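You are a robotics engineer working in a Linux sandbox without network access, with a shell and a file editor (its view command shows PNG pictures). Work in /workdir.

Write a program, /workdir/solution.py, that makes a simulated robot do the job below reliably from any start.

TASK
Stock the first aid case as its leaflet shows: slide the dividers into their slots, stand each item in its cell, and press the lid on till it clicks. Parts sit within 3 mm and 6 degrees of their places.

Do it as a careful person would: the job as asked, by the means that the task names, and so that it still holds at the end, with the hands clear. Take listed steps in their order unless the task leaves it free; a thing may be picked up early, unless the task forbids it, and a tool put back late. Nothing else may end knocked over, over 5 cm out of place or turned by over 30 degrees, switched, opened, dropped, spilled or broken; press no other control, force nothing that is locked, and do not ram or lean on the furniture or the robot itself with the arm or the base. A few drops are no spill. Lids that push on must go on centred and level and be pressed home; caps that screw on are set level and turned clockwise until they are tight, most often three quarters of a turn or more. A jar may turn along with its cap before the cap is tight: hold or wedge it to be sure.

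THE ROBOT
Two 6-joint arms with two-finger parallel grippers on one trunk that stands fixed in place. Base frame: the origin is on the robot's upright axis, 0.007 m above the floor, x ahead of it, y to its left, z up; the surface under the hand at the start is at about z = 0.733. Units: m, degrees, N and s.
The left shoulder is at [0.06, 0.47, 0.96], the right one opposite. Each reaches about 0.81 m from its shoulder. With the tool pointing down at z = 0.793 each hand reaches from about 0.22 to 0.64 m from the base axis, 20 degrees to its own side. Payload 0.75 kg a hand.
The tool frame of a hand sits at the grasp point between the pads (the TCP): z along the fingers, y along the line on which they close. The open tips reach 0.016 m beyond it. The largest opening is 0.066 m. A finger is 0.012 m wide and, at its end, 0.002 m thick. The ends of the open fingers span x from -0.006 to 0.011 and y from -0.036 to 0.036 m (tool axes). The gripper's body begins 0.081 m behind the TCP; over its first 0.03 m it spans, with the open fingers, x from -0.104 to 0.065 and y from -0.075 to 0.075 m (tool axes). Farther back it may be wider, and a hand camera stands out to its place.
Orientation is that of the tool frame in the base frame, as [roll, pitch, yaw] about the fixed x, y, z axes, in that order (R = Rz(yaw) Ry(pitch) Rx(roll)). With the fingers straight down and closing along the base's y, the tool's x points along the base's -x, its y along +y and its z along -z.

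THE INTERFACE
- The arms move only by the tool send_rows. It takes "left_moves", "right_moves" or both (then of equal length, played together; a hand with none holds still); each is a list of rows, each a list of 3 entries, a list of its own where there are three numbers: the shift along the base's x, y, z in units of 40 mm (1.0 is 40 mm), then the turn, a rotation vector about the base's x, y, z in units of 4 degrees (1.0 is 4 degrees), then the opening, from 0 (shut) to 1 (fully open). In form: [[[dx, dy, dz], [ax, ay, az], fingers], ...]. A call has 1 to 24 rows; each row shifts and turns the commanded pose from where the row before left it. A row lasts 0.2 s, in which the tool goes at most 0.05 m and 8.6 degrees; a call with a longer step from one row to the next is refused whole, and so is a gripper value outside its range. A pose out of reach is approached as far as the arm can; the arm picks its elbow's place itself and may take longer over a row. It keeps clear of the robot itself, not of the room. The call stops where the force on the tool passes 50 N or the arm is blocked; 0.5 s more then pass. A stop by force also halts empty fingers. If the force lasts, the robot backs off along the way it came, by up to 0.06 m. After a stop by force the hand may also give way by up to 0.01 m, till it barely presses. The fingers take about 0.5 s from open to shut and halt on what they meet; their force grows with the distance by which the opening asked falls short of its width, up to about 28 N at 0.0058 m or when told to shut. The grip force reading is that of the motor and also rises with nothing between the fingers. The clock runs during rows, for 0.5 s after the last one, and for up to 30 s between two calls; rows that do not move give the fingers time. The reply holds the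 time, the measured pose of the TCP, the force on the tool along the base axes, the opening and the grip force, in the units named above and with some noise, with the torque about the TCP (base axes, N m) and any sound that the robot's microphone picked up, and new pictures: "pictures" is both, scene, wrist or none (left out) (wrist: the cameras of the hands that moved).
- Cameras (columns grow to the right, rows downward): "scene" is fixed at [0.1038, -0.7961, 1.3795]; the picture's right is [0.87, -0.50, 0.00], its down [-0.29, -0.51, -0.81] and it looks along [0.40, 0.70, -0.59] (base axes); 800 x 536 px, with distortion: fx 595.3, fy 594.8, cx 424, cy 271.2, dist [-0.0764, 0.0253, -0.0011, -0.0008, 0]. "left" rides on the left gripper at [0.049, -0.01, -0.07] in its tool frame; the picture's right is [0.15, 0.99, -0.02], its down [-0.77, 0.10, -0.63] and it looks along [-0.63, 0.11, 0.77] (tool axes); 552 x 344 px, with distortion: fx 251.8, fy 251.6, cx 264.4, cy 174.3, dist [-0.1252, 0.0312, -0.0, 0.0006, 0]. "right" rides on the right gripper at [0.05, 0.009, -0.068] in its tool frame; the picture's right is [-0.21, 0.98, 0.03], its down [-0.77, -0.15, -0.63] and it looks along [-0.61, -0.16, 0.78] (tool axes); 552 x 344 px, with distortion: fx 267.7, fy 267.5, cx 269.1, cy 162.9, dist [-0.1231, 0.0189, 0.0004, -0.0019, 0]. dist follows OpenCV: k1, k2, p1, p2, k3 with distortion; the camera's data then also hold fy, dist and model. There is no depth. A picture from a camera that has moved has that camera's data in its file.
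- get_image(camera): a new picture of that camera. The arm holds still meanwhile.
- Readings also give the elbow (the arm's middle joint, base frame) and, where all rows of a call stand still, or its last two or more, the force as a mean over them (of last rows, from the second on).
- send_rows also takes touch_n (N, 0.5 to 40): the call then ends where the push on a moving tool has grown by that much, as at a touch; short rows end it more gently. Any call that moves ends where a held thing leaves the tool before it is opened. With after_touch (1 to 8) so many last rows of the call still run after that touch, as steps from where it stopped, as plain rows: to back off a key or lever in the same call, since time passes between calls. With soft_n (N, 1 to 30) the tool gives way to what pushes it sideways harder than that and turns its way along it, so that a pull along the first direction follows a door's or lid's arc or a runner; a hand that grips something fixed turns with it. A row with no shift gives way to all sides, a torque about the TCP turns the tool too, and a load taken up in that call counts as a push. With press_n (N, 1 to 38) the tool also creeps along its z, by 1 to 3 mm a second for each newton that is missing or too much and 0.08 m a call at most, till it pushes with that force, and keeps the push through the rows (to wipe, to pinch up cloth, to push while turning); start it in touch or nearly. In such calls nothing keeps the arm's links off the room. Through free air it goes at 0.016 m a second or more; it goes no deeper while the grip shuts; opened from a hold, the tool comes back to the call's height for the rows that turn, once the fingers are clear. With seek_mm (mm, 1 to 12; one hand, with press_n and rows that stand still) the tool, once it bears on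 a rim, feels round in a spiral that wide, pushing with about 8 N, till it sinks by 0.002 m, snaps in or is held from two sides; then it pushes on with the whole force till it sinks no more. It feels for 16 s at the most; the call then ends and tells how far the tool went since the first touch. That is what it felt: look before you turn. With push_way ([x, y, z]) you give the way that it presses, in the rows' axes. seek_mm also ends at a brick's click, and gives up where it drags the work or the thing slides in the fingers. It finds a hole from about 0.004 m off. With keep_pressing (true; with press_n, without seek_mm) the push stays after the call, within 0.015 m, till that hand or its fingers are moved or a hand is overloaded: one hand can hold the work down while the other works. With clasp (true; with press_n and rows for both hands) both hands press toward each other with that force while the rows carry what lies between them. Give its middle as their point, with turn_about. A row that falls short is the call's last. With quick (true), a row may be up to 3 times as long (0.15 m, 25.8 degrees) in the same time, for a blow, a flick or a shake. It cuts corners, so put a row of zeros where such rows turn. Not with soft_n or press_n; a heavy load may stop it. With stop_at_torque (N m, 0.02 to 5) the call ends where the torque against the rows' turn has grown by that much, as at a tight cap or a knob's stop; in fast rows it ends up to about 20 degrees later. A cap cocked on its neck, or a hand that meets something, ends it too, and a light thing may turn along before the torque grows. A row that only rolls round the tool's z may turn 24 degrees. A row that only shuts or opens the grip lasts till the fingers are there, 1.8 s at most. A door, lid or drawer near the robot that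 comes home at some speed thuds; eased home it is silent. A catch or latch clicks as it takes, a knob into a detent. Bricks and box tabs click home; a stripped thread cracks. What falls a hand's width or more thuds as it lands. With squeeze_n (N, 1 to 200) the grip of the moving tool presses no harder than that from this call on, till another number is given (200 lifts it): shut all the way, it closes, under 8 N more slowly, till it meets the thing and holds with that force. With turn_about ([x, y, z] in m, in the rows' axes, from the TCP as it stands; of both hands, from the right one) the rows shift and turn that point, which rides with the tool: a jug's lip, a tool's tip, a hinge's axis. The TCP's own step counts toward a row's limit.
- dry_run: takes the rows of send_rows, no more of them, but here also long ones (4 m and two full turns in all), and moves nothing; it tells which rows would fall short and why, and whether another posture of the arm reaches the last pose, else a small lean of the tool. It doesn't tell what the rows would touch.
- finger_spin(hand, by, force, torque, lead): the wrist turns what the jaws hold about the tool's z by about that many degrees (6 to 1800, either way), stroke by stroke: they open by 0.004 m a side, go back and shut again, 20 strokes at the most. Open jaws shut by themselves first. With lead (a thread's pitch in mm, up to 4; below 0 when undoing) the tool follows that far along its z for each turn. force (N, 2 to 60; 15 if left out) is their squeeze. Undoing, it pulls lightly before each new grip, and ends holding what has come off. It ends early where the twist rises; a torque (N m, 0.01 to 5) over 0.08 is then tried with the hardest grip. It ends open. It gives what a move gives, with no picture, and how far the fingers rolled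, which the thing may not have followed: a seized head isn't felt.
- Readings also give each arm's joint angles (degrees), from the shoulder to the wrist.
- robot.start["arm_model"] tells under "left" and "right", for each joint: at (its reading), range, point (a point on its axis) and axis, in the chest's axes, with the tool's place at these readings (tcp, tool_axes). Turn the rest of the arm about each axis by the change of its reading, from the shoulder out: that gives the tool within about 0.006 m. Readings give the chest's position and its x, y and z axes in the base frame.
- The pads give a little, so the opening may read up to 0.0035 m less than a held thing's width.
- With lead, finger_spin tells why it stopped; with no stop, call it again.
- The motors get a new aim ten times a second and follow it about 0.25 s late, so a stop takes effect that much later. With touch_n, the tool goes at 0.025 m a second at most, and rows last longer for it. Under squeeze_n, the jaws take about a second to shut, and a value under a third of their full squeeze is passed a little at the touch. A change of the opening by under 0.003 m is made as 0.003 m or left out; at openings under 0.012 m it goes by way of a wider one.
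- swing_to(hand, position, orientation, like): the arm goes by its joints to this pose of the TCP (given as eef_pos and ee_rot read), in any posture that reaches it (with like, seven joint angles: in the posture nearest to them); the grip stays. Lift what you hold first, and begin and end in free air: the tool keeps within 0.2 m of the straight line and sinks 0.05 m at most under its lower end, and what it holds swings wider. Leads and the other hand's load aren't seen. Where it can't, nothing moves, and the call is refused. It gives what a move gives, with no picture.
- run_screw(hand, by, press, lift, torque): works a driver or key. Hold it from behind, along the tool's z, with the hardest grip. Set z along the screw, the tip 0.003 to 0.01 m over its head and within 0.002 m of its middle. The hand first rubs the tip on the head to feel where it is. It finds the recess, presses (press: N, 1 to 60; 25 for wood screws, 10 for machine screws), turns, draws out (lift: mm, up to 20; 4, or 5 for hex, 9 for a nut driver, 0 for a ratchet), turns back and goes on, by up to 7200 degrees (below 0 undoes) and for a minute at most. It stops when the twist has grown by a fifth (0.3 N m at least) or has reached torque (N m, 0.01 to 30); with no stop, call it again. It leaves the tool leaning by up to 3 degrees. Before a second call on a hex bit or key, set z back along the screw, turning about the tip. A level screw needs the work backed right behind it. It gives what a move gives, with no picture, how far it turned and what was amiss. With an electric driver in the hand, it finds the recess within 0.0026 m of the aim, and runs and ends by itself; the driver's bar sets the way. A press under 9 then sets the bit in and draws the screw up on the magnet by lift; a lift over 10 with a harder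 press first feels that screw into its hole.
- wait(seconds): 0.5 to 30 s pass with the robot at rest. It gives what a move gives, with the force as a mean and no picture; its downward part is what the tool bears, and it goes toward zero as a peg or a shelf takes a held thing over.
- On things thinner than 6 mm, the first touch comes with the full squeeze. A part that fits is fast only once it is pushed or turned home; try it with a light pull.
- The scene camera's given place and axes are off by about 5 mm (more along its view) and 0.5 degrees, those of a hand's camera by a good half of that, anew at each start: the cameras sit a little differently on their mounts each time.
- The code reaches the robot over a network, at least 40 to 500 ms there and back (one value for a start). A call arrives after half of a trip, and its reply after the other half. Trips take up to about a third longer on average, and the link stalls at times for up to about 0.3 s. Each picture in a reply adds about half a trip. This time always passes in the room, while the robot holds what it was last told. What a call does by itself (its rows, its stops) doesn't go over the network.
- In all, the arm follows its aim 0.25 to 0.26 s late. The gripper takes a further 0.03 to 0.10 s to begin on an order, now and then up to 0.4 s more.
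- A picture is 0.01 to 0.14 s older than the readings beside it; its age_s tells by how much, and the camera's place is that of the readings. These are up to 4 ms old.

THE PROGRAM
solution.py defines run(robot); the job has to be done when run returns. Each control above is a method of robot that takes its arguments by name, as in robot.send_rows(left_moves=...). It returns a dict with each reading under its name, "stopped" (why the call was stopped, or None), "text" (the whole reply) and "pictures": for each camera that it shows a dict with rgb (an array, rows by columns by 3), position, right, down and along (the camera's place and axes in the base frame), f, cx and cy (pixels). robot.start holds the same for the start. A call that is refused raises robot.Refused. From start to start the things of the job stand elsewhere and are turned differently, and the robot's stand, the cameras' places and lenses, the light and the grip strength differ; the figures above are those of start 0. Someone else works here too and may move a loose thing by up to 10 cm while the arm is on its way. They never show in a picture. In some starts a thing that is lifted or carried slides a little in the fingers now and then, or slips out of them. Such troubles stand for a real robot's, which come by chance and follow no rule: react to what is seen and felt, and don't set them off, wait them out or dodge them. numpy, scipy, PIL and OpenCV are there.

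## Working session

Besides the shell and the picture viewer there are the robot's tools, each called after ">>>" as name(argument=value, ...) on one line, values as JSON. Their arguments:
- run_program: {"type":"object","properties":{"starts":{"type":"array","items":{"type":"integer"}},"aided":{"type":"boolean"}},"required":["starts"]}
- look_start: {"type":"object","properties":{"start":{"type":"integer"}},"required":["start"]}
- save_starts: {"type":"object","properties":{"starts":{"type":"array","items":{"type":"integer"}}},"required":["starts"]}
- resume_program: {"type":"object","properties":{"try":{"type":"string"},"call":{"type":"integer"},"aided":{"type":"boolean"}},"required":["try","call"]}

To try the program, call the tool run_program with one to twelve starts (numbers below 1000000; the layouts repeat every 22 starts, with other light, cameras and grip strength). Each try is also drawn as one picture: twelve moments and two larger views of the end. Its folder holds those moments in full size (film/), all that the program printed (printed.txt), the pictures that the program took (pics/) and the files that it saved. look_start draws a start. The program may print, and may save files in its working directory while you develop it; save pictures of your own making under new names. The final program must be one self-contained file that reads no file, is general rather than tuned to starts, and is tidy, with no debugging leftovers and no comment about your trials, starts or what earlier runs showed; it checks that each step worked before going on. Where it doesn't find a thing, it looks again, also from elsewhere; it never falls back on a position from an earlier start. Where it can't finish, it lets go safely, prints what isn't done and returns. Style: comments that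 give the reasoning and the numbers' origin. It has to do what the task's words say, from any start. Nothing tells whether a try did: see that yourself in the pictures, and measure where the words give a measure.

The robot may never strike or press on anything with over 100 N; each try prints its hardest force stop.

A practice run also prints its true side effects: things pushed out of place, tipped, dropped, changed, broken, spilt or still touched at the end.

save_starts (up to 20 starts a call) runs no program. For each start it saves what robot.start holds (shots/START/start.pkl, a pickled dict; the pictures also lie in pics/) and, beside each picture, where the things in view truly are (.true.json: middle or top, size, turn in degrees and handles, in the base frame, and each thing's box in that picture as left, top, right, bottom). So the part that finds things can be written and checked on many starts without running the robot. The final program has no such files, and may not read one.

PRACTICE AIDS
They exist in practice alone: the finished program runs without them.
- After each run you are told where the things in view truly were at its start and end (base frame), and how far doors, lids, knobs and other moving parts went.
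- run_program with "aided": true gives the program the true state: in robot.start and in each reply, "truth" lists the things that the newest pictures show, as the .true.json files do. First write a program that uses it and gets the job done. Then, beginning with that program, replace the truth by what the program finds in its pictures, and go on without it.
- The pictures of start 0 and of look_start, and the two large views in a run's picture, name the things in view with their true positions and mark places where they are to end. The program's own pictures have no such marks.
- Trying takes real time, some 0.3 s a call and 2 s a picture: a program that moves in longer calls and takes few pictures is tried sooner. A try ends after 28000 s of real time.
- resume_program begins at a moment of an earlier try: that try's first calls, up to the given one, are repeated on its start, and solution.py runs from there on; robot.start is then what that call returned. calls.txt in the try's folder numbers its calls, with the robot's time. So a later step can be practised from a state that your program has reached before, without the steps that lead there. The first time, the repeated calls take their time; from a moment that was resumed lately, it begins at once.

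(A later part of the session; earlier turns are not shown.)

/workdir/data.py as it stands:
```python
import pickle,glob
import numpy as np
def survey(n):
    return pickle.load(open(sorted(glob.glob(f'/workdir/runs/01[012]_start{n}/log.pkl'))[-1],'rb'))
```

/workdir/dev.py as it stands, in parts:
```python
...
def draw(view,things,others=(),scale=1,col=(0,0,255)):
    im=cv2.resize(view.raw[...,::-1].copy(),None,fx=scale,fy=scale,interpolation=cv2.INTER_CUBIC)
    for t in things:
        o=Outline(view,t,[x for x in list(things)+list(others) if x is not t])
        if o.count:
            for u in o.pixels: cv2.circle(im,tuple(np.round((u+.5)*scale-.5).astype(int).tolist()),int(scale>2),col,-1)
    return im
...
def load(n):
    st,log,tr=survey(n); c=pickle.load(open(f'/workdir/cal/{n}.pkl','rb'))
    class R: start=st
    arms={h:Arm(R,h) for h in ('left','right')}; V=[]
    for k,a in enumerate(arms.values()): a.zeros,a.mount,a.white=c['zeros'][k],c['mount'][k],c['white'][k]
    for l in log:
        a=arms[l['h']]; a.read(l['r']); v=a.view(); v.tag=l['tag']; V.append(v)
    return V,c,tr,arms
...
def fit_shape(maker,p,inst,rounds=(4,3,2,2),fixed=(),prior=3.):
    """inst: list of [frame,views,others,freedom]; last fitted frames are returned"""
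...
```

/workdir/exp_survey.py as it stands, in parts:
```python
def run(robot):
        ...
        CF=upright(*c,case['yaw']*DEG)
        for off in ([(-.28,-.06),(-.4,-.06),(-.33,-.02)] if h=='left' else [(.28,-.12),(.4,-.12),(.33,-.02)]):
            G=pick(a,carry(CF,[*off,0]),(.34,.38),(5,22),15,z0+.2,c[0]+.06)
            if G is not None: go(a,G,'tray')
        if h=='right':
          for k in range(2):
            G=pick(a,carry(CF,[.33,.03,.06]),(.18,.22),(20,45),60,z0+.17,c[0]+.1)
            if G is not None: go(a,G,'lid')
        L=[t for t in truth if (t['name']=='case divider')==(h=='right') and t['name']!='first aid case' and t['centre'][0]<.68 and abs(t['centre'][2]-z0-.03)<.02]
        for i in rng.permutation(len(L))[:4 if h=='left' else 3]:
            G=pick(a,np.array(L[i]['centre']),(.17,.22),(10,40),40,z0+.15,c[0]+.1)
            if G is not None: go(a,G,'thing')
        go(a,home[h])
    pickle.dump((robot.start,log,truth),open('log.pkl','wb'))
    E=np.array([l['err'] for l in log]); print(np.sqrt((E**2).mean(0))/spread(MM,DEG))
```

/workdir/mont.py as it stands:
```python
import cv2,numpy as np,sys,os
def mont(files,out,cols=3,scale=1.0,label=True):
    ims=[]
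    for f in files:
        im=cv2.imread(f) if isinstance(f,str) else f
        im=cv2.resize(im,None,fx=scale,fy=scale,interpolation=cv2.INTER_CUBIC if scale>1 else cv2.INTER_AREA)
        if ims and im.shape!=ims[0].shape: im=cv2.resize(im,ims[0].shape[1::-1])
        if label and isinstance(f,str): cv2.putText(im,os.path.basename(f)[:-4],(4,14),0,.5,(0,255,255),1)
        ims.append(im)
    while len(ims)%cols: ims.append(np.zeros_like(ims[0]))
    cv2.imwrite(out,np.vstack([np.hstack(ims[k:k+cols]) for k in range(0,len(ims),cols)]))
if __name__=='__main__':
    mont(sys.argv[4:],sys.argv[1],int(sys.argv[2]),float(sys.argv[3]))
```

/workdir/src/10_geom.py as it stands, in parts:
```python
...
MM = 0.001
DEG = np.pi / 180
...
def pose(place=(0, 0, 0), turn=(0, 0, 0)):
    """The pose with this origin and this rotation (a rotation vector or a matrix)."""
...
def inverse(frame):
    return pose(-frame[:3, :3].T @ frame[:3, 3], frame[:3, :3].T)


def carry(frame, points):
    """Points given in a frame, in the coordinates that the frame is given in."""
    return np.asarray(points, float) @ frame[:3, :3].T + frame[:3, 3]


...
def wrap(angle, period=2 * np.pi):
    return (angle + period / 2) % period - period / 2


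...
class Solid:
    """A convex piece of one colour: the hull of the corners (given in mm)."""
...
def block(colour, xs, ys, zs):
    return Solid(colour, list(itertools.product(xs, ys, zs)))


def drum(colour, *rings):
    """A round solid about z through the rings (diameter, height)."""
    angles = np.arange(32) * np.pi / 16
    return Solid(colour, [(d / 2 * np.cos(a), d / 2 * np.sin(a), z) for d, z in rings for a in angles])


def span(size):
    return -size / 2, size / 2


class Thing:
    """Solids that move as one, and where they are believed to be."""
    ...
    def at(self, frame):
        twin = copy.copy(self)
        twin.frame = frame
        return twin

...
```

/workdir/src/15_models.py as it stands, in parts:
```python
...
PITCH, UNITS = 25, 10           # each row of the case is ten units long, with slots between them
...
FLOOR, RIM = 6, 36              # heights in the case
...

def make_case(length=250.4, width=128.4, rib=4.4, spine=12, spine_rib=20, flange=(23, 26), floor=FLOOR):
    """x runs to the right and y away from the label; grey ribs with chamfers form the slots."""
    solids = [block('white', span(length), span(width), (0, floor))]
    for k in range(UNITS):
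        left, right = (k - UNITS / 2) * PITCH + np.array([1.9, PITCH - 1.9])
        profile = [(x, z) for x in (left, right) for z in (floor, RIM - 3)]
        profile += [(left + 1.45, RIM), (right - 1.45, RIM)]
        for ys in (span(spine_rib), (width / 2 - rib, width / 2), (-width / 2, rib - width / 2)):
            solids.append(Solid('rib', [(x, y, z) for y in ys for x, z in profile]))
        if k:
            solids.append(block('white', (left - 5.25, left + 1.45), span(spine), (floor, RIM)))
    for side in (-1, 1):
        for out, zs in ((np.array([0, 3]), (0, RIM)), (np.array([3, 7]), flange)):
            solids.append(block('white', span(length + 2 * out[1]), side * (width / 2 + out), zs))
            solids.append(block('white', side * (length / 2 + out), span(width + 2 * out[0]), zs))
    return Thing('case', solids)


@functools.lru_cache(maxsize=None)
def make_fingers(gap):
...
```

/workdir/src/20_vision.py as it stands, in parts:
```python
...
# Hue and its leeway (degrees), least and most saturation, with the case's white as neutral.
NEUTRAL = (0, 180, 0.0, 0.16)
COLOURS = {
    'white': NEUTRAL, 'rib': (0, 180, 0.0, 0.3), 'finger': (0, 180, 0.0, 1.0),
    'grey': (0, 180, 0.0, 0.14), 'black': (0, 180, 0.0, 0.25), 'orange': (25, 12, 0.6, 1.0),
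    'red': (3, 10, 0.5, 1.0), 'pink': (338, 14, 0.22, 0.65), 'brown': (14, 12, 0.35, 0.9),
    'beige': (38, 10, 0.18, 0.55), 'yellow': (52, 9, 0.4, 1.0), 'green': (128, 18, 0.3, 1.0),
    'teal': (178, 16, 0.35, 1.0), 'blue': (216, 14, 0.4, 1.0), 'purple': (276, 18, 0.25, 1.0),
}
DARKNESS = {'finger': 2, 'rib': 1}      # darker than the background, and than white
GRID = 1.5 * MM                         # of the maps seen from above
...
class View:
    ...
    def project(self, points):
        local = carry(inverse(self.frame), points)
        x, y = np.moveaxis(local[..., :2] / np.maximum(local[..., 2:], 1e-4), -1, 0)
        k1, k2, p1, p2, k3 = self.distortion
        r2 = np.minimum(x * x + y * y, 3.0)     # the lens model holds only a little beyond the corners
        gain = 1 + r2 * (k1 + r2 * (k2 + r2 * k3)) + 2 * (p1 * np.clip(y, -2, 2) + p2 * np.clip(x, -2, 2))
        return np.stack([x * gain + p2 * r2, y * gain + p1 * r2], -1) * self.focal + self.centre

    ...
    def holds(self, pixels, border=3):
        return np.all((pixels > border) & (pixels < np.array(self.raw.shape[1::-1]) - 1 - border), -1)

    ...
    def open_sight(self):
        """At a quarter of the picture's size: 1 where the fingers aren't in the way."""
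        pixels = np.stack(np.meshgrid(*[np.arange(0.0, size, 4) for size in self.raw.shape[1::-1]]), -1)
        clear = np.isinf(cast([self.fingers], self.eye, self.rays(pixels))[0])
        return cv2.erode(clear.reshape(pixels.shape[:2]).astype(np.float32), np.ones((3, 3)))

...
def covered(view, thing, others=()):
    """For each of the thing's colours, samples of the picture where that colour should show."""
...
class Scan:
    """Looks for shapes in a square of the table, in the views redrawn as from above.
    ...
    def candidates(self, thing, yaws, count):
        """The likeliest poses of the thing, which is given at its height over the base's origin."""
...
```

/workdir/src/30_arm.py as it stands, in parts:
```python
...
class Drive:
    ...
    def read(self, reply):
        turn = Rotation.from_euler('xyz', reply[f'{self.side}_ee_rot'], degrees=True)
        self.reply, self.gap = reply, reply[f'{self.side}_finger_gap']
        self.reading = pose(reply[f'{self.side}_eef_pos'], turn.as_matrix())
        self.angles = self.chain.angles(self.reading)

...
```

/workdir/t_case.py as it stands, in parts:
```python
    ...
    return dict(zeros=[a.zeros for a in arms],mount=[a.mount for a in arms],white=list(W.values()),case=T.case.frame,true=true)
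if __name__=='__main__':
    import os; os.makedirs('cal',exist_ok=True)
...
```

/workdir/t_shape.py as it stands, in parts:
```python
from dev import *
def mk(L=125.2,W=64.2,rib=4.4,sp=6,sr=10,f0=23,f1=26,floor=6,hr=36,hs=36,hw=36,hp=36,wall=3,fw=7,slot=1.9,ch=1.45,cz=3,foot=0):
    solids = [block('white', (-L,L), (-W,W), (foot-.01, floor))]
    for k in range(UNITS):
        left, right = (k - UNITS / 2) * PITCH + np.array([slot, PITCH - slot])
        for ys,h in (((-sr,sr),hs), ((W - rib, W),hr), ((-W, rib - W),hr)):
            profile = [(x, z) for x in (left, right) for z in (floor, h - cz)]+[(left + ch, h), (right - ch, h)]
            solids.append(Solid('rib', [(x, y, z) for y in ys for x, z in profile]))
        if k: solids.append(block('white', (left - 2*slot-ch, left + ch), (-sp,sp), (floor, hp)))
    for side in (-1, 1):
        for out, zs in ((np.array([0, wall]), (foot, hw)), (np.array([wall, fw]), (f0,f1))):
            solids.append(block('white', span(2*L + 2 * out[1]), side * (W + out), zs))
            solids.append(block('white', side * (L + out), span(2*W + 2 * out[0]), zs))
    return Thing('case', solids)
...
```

View /workdir/v/a.png

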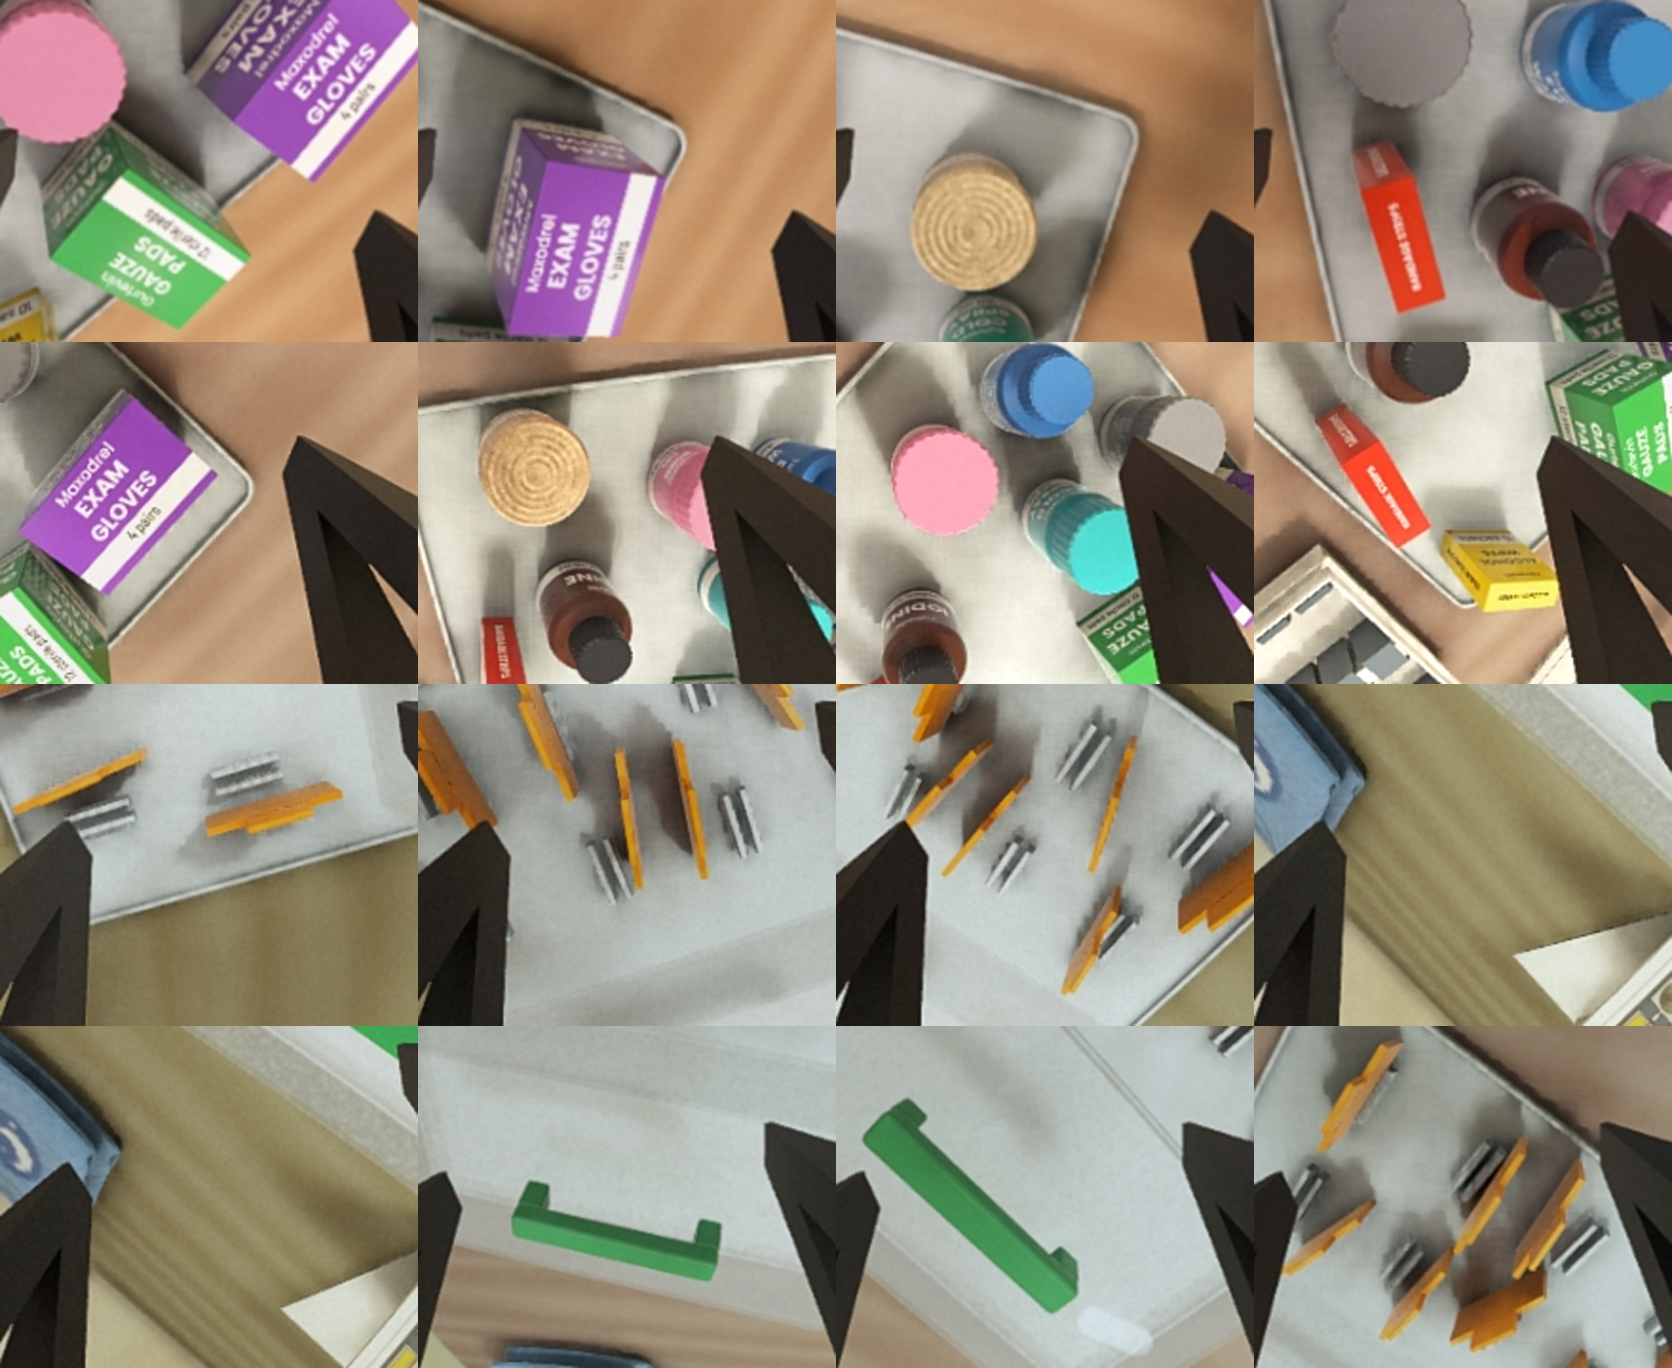

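```bash
cd /workdir && export OMP_NUM_THREADS=1 OPENBLAS_NUM_THREADS=1; sed -i 's/f0=23,f1=26,/f1=28,ft=2,/; s/(f0,f1)/(f1-abs(ft)-.01,f1)/' t_shape.py; python3 t_shape.py 2>&1 | tail -n 3
```

```text
100 support 0.83 {'L': 124.69, 'W': 64.1, 'rib': 4.49, 'sp': 6.16, 'sr': 10.06, 'f1': 27.25, 'ft': 0.13, 'floor': 6.14, 'hr': 35.73, 'hs': 36, 'hw': 36.0, 'hp': 35.6, 'wall': 2.44, 'fw': 6.93, 'slot': 1.85, 'ch': 1.65, 'cz': 2.71, 'foot': 2.58} [0.07 0.05 0.04 0.06 0.04 0.12 0.14 0.12 0.1  0.1  0.14 0.03 0.04 0.04 0.09 0.23 0.17]
```

```bash
cd /workdir && export OMP_NUM_THREADS=1 OPENBLAS_NUM_THREADS=1; cat > t_items.py <<'E'
from dev import *
MK={
'eye wash bottle':(lambda d=40,h0=48,d1=36,h1=51,dc=28,h=68:[drum('blue',(d,0),(d,h0),(d1,h1)),drum('blue',(dc,h1),(dc,h))],0),
'iodine bottle':(lambda d=39,h0=46,d1=30,h1=53,dc=23,h=70:[drum('brown',(d,0),(d,h0),(d1,h1)),drum('black',(dc,h1),(dc,h))],0),
'burn gel jar':(lambda d=42,d1=42,h=56:[drum('pink',(d,0),(d1,h))],0),
'cotton ball jar':(lambda d=42,d1=42,h=56:[drum('grey',(d,0),(d1,h))],0),
'cold spray can':(lambda d=40,d1=40,h=72:[drum('teal',(d,0),(d1,h))],0),
'elastic bandage':(lambda d=42,d1=42,h=55:[drum('beige',(d,0),(d1,h))],0),
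'bandage strip box':(lambda a=17,b=44,h=66:[block('red',span(a),span(b),(0,h))],1),
'alcohol wipe box':(lambda a=17,b=44,h=60:[block('yellow',span(a),span(b),(0,h))],1),
'gauze pad box':(lambda a=66,b=44,h=58:[block('green',span(a),span(b),(0,h))],1),
'exam glove box':(lambda a=66,b=44,h=62:[block('purple',span(a),span(b),(0,h))],1),
'case divider':(lambda t=3,w=57,h0=31,wt=27,h=44:[block('orange',span(t),span(w),(0,h0)),block('orange',span(t),span(wt),(h0,h))],1),
'lid':(lambda l=100,w=12,t=8,h=85,leg=10,lw=12,lh=12:[block('green',span(l),span(w),(h-t,h))]+[block('green',(s*l/2,s*(l/2-leg)),span(lw),(h-t-lh,h-t)) for s in(-1,1)],1),
}
if __name__=='__main__':
  for n in map(int,sys.argv[1:]):
    V,c,tr,arms=load(n); z=c['case'][2,3]; found=[]; t0=time.time(); s=f'{n}:'
    for h in ('left','right'):
        vs=[v for v in V if v.arm.side==h and v.tag in('tray','thing','lid')]; over=[v for v in vs if v.tag=='tray']
        sc=Scan(over,carry(c['case'],[-.33,-.05,0] if h=='left' else [.33,-.07,0]),.24)
        for name,(mk,y) in MK.items():
            if (name in('case divider','lid'))!=(h=='right'): continue
            th=Thing(name,mk(),pose((0,0,z+.004))); k=8 if name=='case divider' else 1
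            C=sc.candidates(th,np.arange(0,180,6 if y else 180)*DEG,k+2 if k==1 else 14); scores=sc.scores
            fr=np.diag([.01,.01,.004,0,0,10*DEG*y])
            F=sorted([(Fit(g,vs,(),fr,(5,4,3,2)),x) for g,x in zip(C,scores)],key=lambda f:-f[0].quality*f[1])
            for f,x in F[:k]:
                T=[t for t in tr if t['name']==name]; e=min([np.linalg.norm(carry(c['true']@inverse(c['case']),f.thing.place)[:2]-t['centre'][:2]) for t in T]+[9])
                found.append((name,f.thing.frame,e,f.support,f.colouring,x))
                if .012<e<9: s+=f' WRONG {name} {f.support:.2f}/{f.colouring:.2f}/{x:.2f}'
    print(s,'%.0fs'%(time.time()-t0)); pickle.dump(found,open(f'cal/things{n}.pkl','wb'))
E
(python3 t_items.py 4 5 6 7 8 9 10 11 12 2>&1 | tail -n 12 > /tmp/o1 & python3 t_items.py 13 14 15 16 17 18 19 20 21 22 2>&1 | tail -n 12 > /tmp/o2; wait); cat /tmp/o1 /tmp/o2; python3 - <<'E'
from t_items import *
D={}
for n in range(4,23):
    c=pickle.load(open(f'cal/{n}.pkl','rb'))
    for name,F,e,s,col,x in pickle.load(open(f'cal/things{n}.pkl','rb')):
        if not .012<e<9: D.setdefault(name,[]).append(((F[2,3]-c['case'][2,3])/MM,s,col,x))
for k,v in D.items(): print(k,len(v),np.median(v,0),np.std(v,0)[0].round(2),np.min(v,0)[1:])
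S={}
for n in range(1,23):
    for t in survey(n)[2]: S[t['name']]=t.get('size')
print(S)
E
```

```text
4: WRONG case divider 0.43/0.04/0.03 WRONG case divider 0.24/0.00/0.03 11s
5: 11s
6: 11s
7: 11s
8: 11s
9: WRONG iodine bottle 0.62/0.46/0.06 WRONG bandage strip box 0.24/0.07/0.03 11s
10: WRONG case divider 0.33/0.33/0.11 11s
11: WRONG case divider 0.43/0.63/0.15 12s
12: WRONG case divider 0.55/0.02/0.04 11s
13: WRONG case divider 0.42/0.53/0.15 12s
14: WRONG elastic bandage 0.20/0.81/0.12 11s
15: WRONG case divider 0.51/0.13/0.04 12s
16: 12s
17: 11s
18: 11s
19: 11s
20: 11s
21: 11s
22: 12s
eye wash bottle 19 [3.39 0.49 0.79 0.47] 1.77 [0.42 0.69 0.27]
iodine bottle 18 [4.62 0.58 0.69 0.27] 1.38 [0.53 0.51 0.12]
burn gel jar 19 [4.66 0.76 0.81 0.51] 1.12 [0.68 0.44 0.08]
cotton ball jar 19 [4.67 0.71 1.   0.41] 1.33 [0.63 0.57 0.34]
cold spray can 19 [3.43 0.56 0.85 0.57] 1.72 [0.5  0.74 0.42]
elastic bandage 18 [2.9  0.71 0.89 0.49] 1.4 [0.63 0.71 0.33]
bandage strip box 18 [3.98 0.78 0.51 0.22] 1.52 [0.58 0.39 0.09]
alcohol wipe box 19 [4.4  0.77 0.67 0.34] 1.94 [0.45 0.42 0.13]
gauze pad box 19 [4.13 0.77 0.54 0.33] 1.15 [0.66 0.45 0.26]
exam glove box 19 [4.41 0.77 0.65 0.39] 1.42 [0.7  0.55 0.3 ]
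case divider 145 [4.55 0.65 0.6  0.27] 2.29 [0.46 0.13 0.03]
lid 19 [4.13 0.52 0.98 0.6 ] 1.52 [0.46 0.96 0.42]
{'first aid case': [0.264, 0.142, 0.036], 'case divider': [0.003, 0.057, 0.044], 'eye wash bottle': [0.04, 0.04, 0.068], 'burn gel jar': [0.042, 0.042, 0.056], 'bandage strip box': [0.017, 0.044, 0.066], 'gauze pad box': [0.066, 0.044, 0.058], 'elastic bandage': None, 'exam glove box': [0.066, 0.044, 0.062], 'iodine bottle': [0.039, 0.039, 0.07], 'cotton ball jar': [0.042, 0.042, 0.056]}
```

```bash
cd /workdir
export OMP_NUM_THREADS=1 OPENBLAS_NUM_THREADS=1; cat > t_shape2.py <<'E'
from t_items import *
import inspect
I={}
for n in (4,5,6,7,8,9,10,11,12,13,16,17,18,19,20,21):
    V,c,tr,arms=load(n); L=[x for x in pickle.load(open(f'cal/things{n}.pkl','rb')) if not .012<x[2]<9 and x[4]>.35]; TH=[Thing(x[0],MK[x[0]][0](),x[1]) for x in L]
    for t in TH:
        vs=[v for v in V if v.tag in('tray','thing','lid','case') and np.linalg.norm(v.eye-t.place)<.37 and v.holds(v.project(t.middle))and (v.arm.side=='right')==(t.name in('lid','case divider'))]
        I.setdefault(t.name,[]).append([t.frame,vs,[o for o in TH if o is not t and np.linalg.norm(o.place-t.place)<.12],np.diag([.01,.01,.004,0,0,10*DEG*MK[t.name][1]])])
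for name in list(MK)[int(sys.argv[1])::2]:
    mk=MK[name][0]; p={k:x.default for k,x in inspect.signature(mk).parameters.items()}; inst=I[name][:60]; print(name,end=' ')
    maker=lambda **p:Thing(name,mk(**p))
    p,F=fit_shape(maker,p,inst,(5,4,3,3,2),fixed=() if name in('cold spray can','alcohol wipe box') else ('h',))
    H={}
    for f,i in zip(F,inst):
        for v in i[1]:
            for col,rgb in covered(v,maker(**p).at(f),i[2]).items():
                if len(rgb)>200:
                    hs=cv2.cvtColor(rgb[None]+6,cv2.COLOR_RGB2HSV)[0]; m=hs[:,1]>np.median(hs[:,1]); h0=COLOURS[col][0]; H.setdefault(col,[]).append((np.median(wrap(hs[m,0]-h0,360))+h0,*np.percentile(hs[:,1],[35,85])))
    for col,x in H.items(): print('   ',col,'hue,sat35,sat85 pct1/50/99',*np.percentile(x,[1,50,99],axis=0).T)
E
(python3 t_shape2.py 0 2>&1 | tail -n 16 > /tmp/o1 ; python3 t_shape2.py 1 2>&1 | tail -n 16 > /tmp/o2; wait); cat /tmp/o1 /tmp/o2
```

```text
eye wash bottle 16 support 0.73 {'d': 38.76, 'h0': 46.87, 'd1': 37.52, 'h1': 49.07, 'dc': 25.37, 'h': 68} [0.05 0.22 0.05 0.07 0.03]
    blue hue,sat35,sat85 pct1/50/99 [207.69 214.77 223.65] [0.28 0.55 0.64] [0.52 0.65 0.71]
burn gel jar 16 support 0.76 {'d': 39.86, 'd1': 41.93, 'h': 56} [0.05 0.02]
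    pink hue,sat35,sat85 pct1/50/99 [299.22 335.4  351.4 ] [0.11 0.25 0.39] [0.17 0.34 0.46]
cold spray can 16 support 0.74 {'d': 38.48, 'd1': 37.92, 'h': 70.62} [0.07 0.02 0.12]
    teal hue,sat35,sat85 pct1/50/99 [166.65 185.58 192.17] [0.33 0.53 0.69] [0.49 0.64 0.81]
bandage strip box 15 support 0.82 {'a': 16.57, 'b': 43.49, 'h': 66} [0.03 0.04]
    red hue,sat35,sat85 pct1/50/99 [-5.35 -0.26 16.47] [0.24 0.42 0.65] [0.56 0.65 0.81]
gauze pad box 16 support 0.84 {'a': 65.57, 'b': 43.52, 'h': 58} [0.04 0.03]
    green hue,sat35,sat85 pct1/50/99 [117.15 124.1  138.45] [0.13 0.2  0.33] [0.39 0.49 0.65]
case divider 60 support 0.74 {'t': 2.58, 'w': 56.52, 'h0': 28.96, 'wt': 25.23, 'h': 44} [0.01 0.04 0.03 0.04]
    orange hue,sat35,sat85 pct1/50/99 [15.76 26.07 36.62] [0.31 0.54 0.79] [0.51 0.68 0.87]
iodine bottle 15 support 0.60 {'d': 37.8, 'h0': 48.33, 'd1': 33.63, 'h1': 52.41, 'dc': 23.6, 'h': 70} [0.05 0.16 0.1  0.08 0.04]
    brown hue,sat35,sat85 pct1/50/99 [ 5.57 18.66 28.31] [0.1  0.24 0.47] [0.35 0.51 0.7 ]
    black hue,sat35,sat85 pct1/50/99 [-54.53  13.48  34.11] [0.01 0.04 0.1 ] [0.07 0.16 0.3 ]
cotton ball jar 16 support 0.71 {'d': 39.81, 'd1': 41.61, 'h': 56} [0.06 0.03]
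    grey hue,sat35,sat85 pct1/50/99 [-146.56 -118.42   59.63] [0.01 0.03 0.06] [0.02 0.05 0.09]
elastic bandage 16 support 0.74 {'d': 40.65, 'd1': 41.94, 'h': 55} [0.05 0.03]
    beige hue,sat35,sat85 pct1/50/99 [24.06 37.09 47.99] [0.13 0.23 0.35] [0.21 0.29 0.4 ]
alcohol wipe box 16 support 0.81 {'a': 16.78, 'b': 43.52, 'h': 59.57} [0.03 0.04 0.07]
    yellow hue,sat35,sat85 pct1/50/99 [40.62 49.5  66.04] [0.07 0.46 0.63] [0.33 0.67 0.85]
exam glove box 16 support 0.84 {'a': 65.59, 'b': 43.46, 'h': 62} [0.04 0.04]
    purple hue,sat35,sat85 pct1/50/99 [267.75 273.48 286.55] [0.11 0.2  0.29] [0.39 0.5  0.58]
lid 16 support 0.79 {'l': 98.65, 'w': 14.79, 't': 9.25, 'h': 85, 'leg': 10.67, 'lw': 15.19, 'lh': 16.33} [0.06 0.03 0.04 0.05 0.1  0.09]
    green hue,sat35,sat85 pct1/50/99 [121.16 127.34 137.89] [0.4  0.47 0.57] [0.45 0.52 0.62]
```

```bash
cd /workdir && export OMP_NUM_THREADS=1 OPENBLAS_NUM_THREADS=1; python3 - <<'E'
s=open('src/15_models.py').read()
a=s.index("def make_case"); b=s.index("@functools.lru_cache")
s=s[:a]+'''def make_case():
    """x runs to the right and y away from the label; grey ribs with chamfers form the slots."""
    length, width = 249.6, 128.2    # inside
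    solids = [block('white', span(length), span(width), (2.6, FLOOR))]
    for k in range(UNITS):
        left, right = (k - UNITS / 2) * PITCH + np.array([1.85, PITCH - 1.85])
        profile = [(x, z) for x in (left, right) for z in (FLOOR, RIM - 3)]
        profile += [(left + 1.6, RIM), (right - 1.6, RIM)]
        for ys in (span(20), (width / 2 - 4.4, width / 2), (-width / 2, 4.4 - width / 2)):
            solids.append(Solid('rib', [(x, y, z) for y in ys for x, z in profile]))
        if k:
            solids.append(block('white', (left - 5.3, left + 1.6), span(12.2), (FLOOR, RIM)))
    for side in (-1, 1):
        for out, zs in ((np.array([0, 2.5]), (2.6, RIM)), (np.array([2.5, 7]), (26.6, 27.2))):   # wall, flange
            solids.append(block('white', span(length + 2 * out[1]), side * (width / 2 + out), zs))
            solids.append(block('white', side * (length / 2 + out), span(width + 2 * out[0]), zs))
    return Thing('case', solids)


def carton(name, colour, length, height):
    return Thing(name, [block(colour, span(length), span(43.6), (0, height))])


DIVIDER = Thing('divider', [block('orange', span(2.8), span(56.7), (0, 29)),
                            block('orange', span(2.8), span(25.6), (29, 44))])
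ITEMS = [
    carton('exam glove box', 'purple', 65.6, 62),
    carton('gauze pad box', 'green', 65.6, 58),
    carton('bandage strip box', 'red', 16.7, 66),
    carton('alcohol wipe box', 'yellow', 16.7, 60),
    Thing('burn gel jar', [drum('pink', (40, 0), (42, 56))]),
    Thing('cotton ball jar', [drum('grey', (40, 0), (42, 56))]),
    Thing('elastic bandage', [drum('beige', (41, 0), (42, 55))]),
    Thing('cold spray can', [drum('teal', (38.7, 0), (38, 71))]),
    Thing('eye wash bottle', [drum('blue', (39, 0), (39, 47), (37, 49)), drum('blue', (25.5, 49), (25.5, 68))]),
    Thing('iodine bottle', [drum('brown', (38, 0), (38, 48), (33, 52)), drum('black', (23.7, 52), (23.7, 70))]),
]
# Only the handle of the clear lid shows well.
HANDLE = Thing('lid', [block('green', span(99), span(15), (75.5, 85))]
               + [block('green', (side * 38.7, side * 49.5), span(15), (59, 75.5)) for side in (-1, 1)])


'''+s[b:]
open('src/15_models.py','w').write(s)
s=open('src/20_vision.py').read()
a=s.index("NEUTRAL ="); b=s.index("DARKNESS =")
s=s[:a]+'''COLOURS = {
    'white': (0, 180, 0.0, 0.16), 'rib': (0, 180, 0.0, 0.3), 'finger': (0, 180, 0.0, 1.0),
    'grey': (0, 180, 0.0, 0.09), 'black': (0, 180, 0.0, 0.25), 'orange': (26, 10, 0.48, 1.0),
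    'red': (3, 10, 0.42, 1.0), 'pink': (328, 22, 0.17, 0.55), 'brown': (16, 12, 0.3, 0.8),
    'beige': (36, 12, 0.18, 0.42), 'yellow': (52, 12, 0.3, 1.0), 'green': (127, 14, 0.25, 1.0),
    'teal': (180, 14, 0.33, 1.0), 'blue': (216, 11, 0.33, 1.0), 'purple': (276, 13, 0.22, 1.0),
}
'''+s[b:]
open('src/20_vision.py','w').write(s)
E
python3 - <<'E' 2>&1 | tail -n 5
from dev import *
best={}; TH={t.name:t for t in ITEMS+[HANDLE]}; leaf=[]
for n in (4,6,9,11,17,18,20,21):
    V,c,tr,arms=load(n)
    for name,F,e,s,col,x in pickle.load(open(f'cal/things{n}.pkl','rb')):
        if name in TH and 'box' not in name:
            t=TH[name].at(F)
            for v in V:
                d=v.eye-t.middle; u=v.project(t.middle)
                if v.holds(u,50) and v.open_sight[int(u[1]/4),int(u[0]/4)] and np.linalg.norm(d)<.3: best.setdefault(name,[]).append((np.hypot(*d[:2])/(d@d),v,t,u))
ims=[]
for name,L in best.items():
    if name=='lid': continue
    for _,v,t,u in sorted(L,key=lambda x:-x[0])[:2]:
        x,y=(u*3).astype(int); ims.append(draw(v,[t],scale=3)[y-140:y+140,x-130:x+130])
mont(ims,'v/a.png',6)
ims=[]
for n in (4,5,7,10,11,12,14,15,16):
    V,c,tr,arms=load(n); ims.append([v for v in V if v.tag=='leaflet'][0].raw[...,::-1].copy())
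mont(ims,'v/b.png',3)
E
```

```text
(no output)
```

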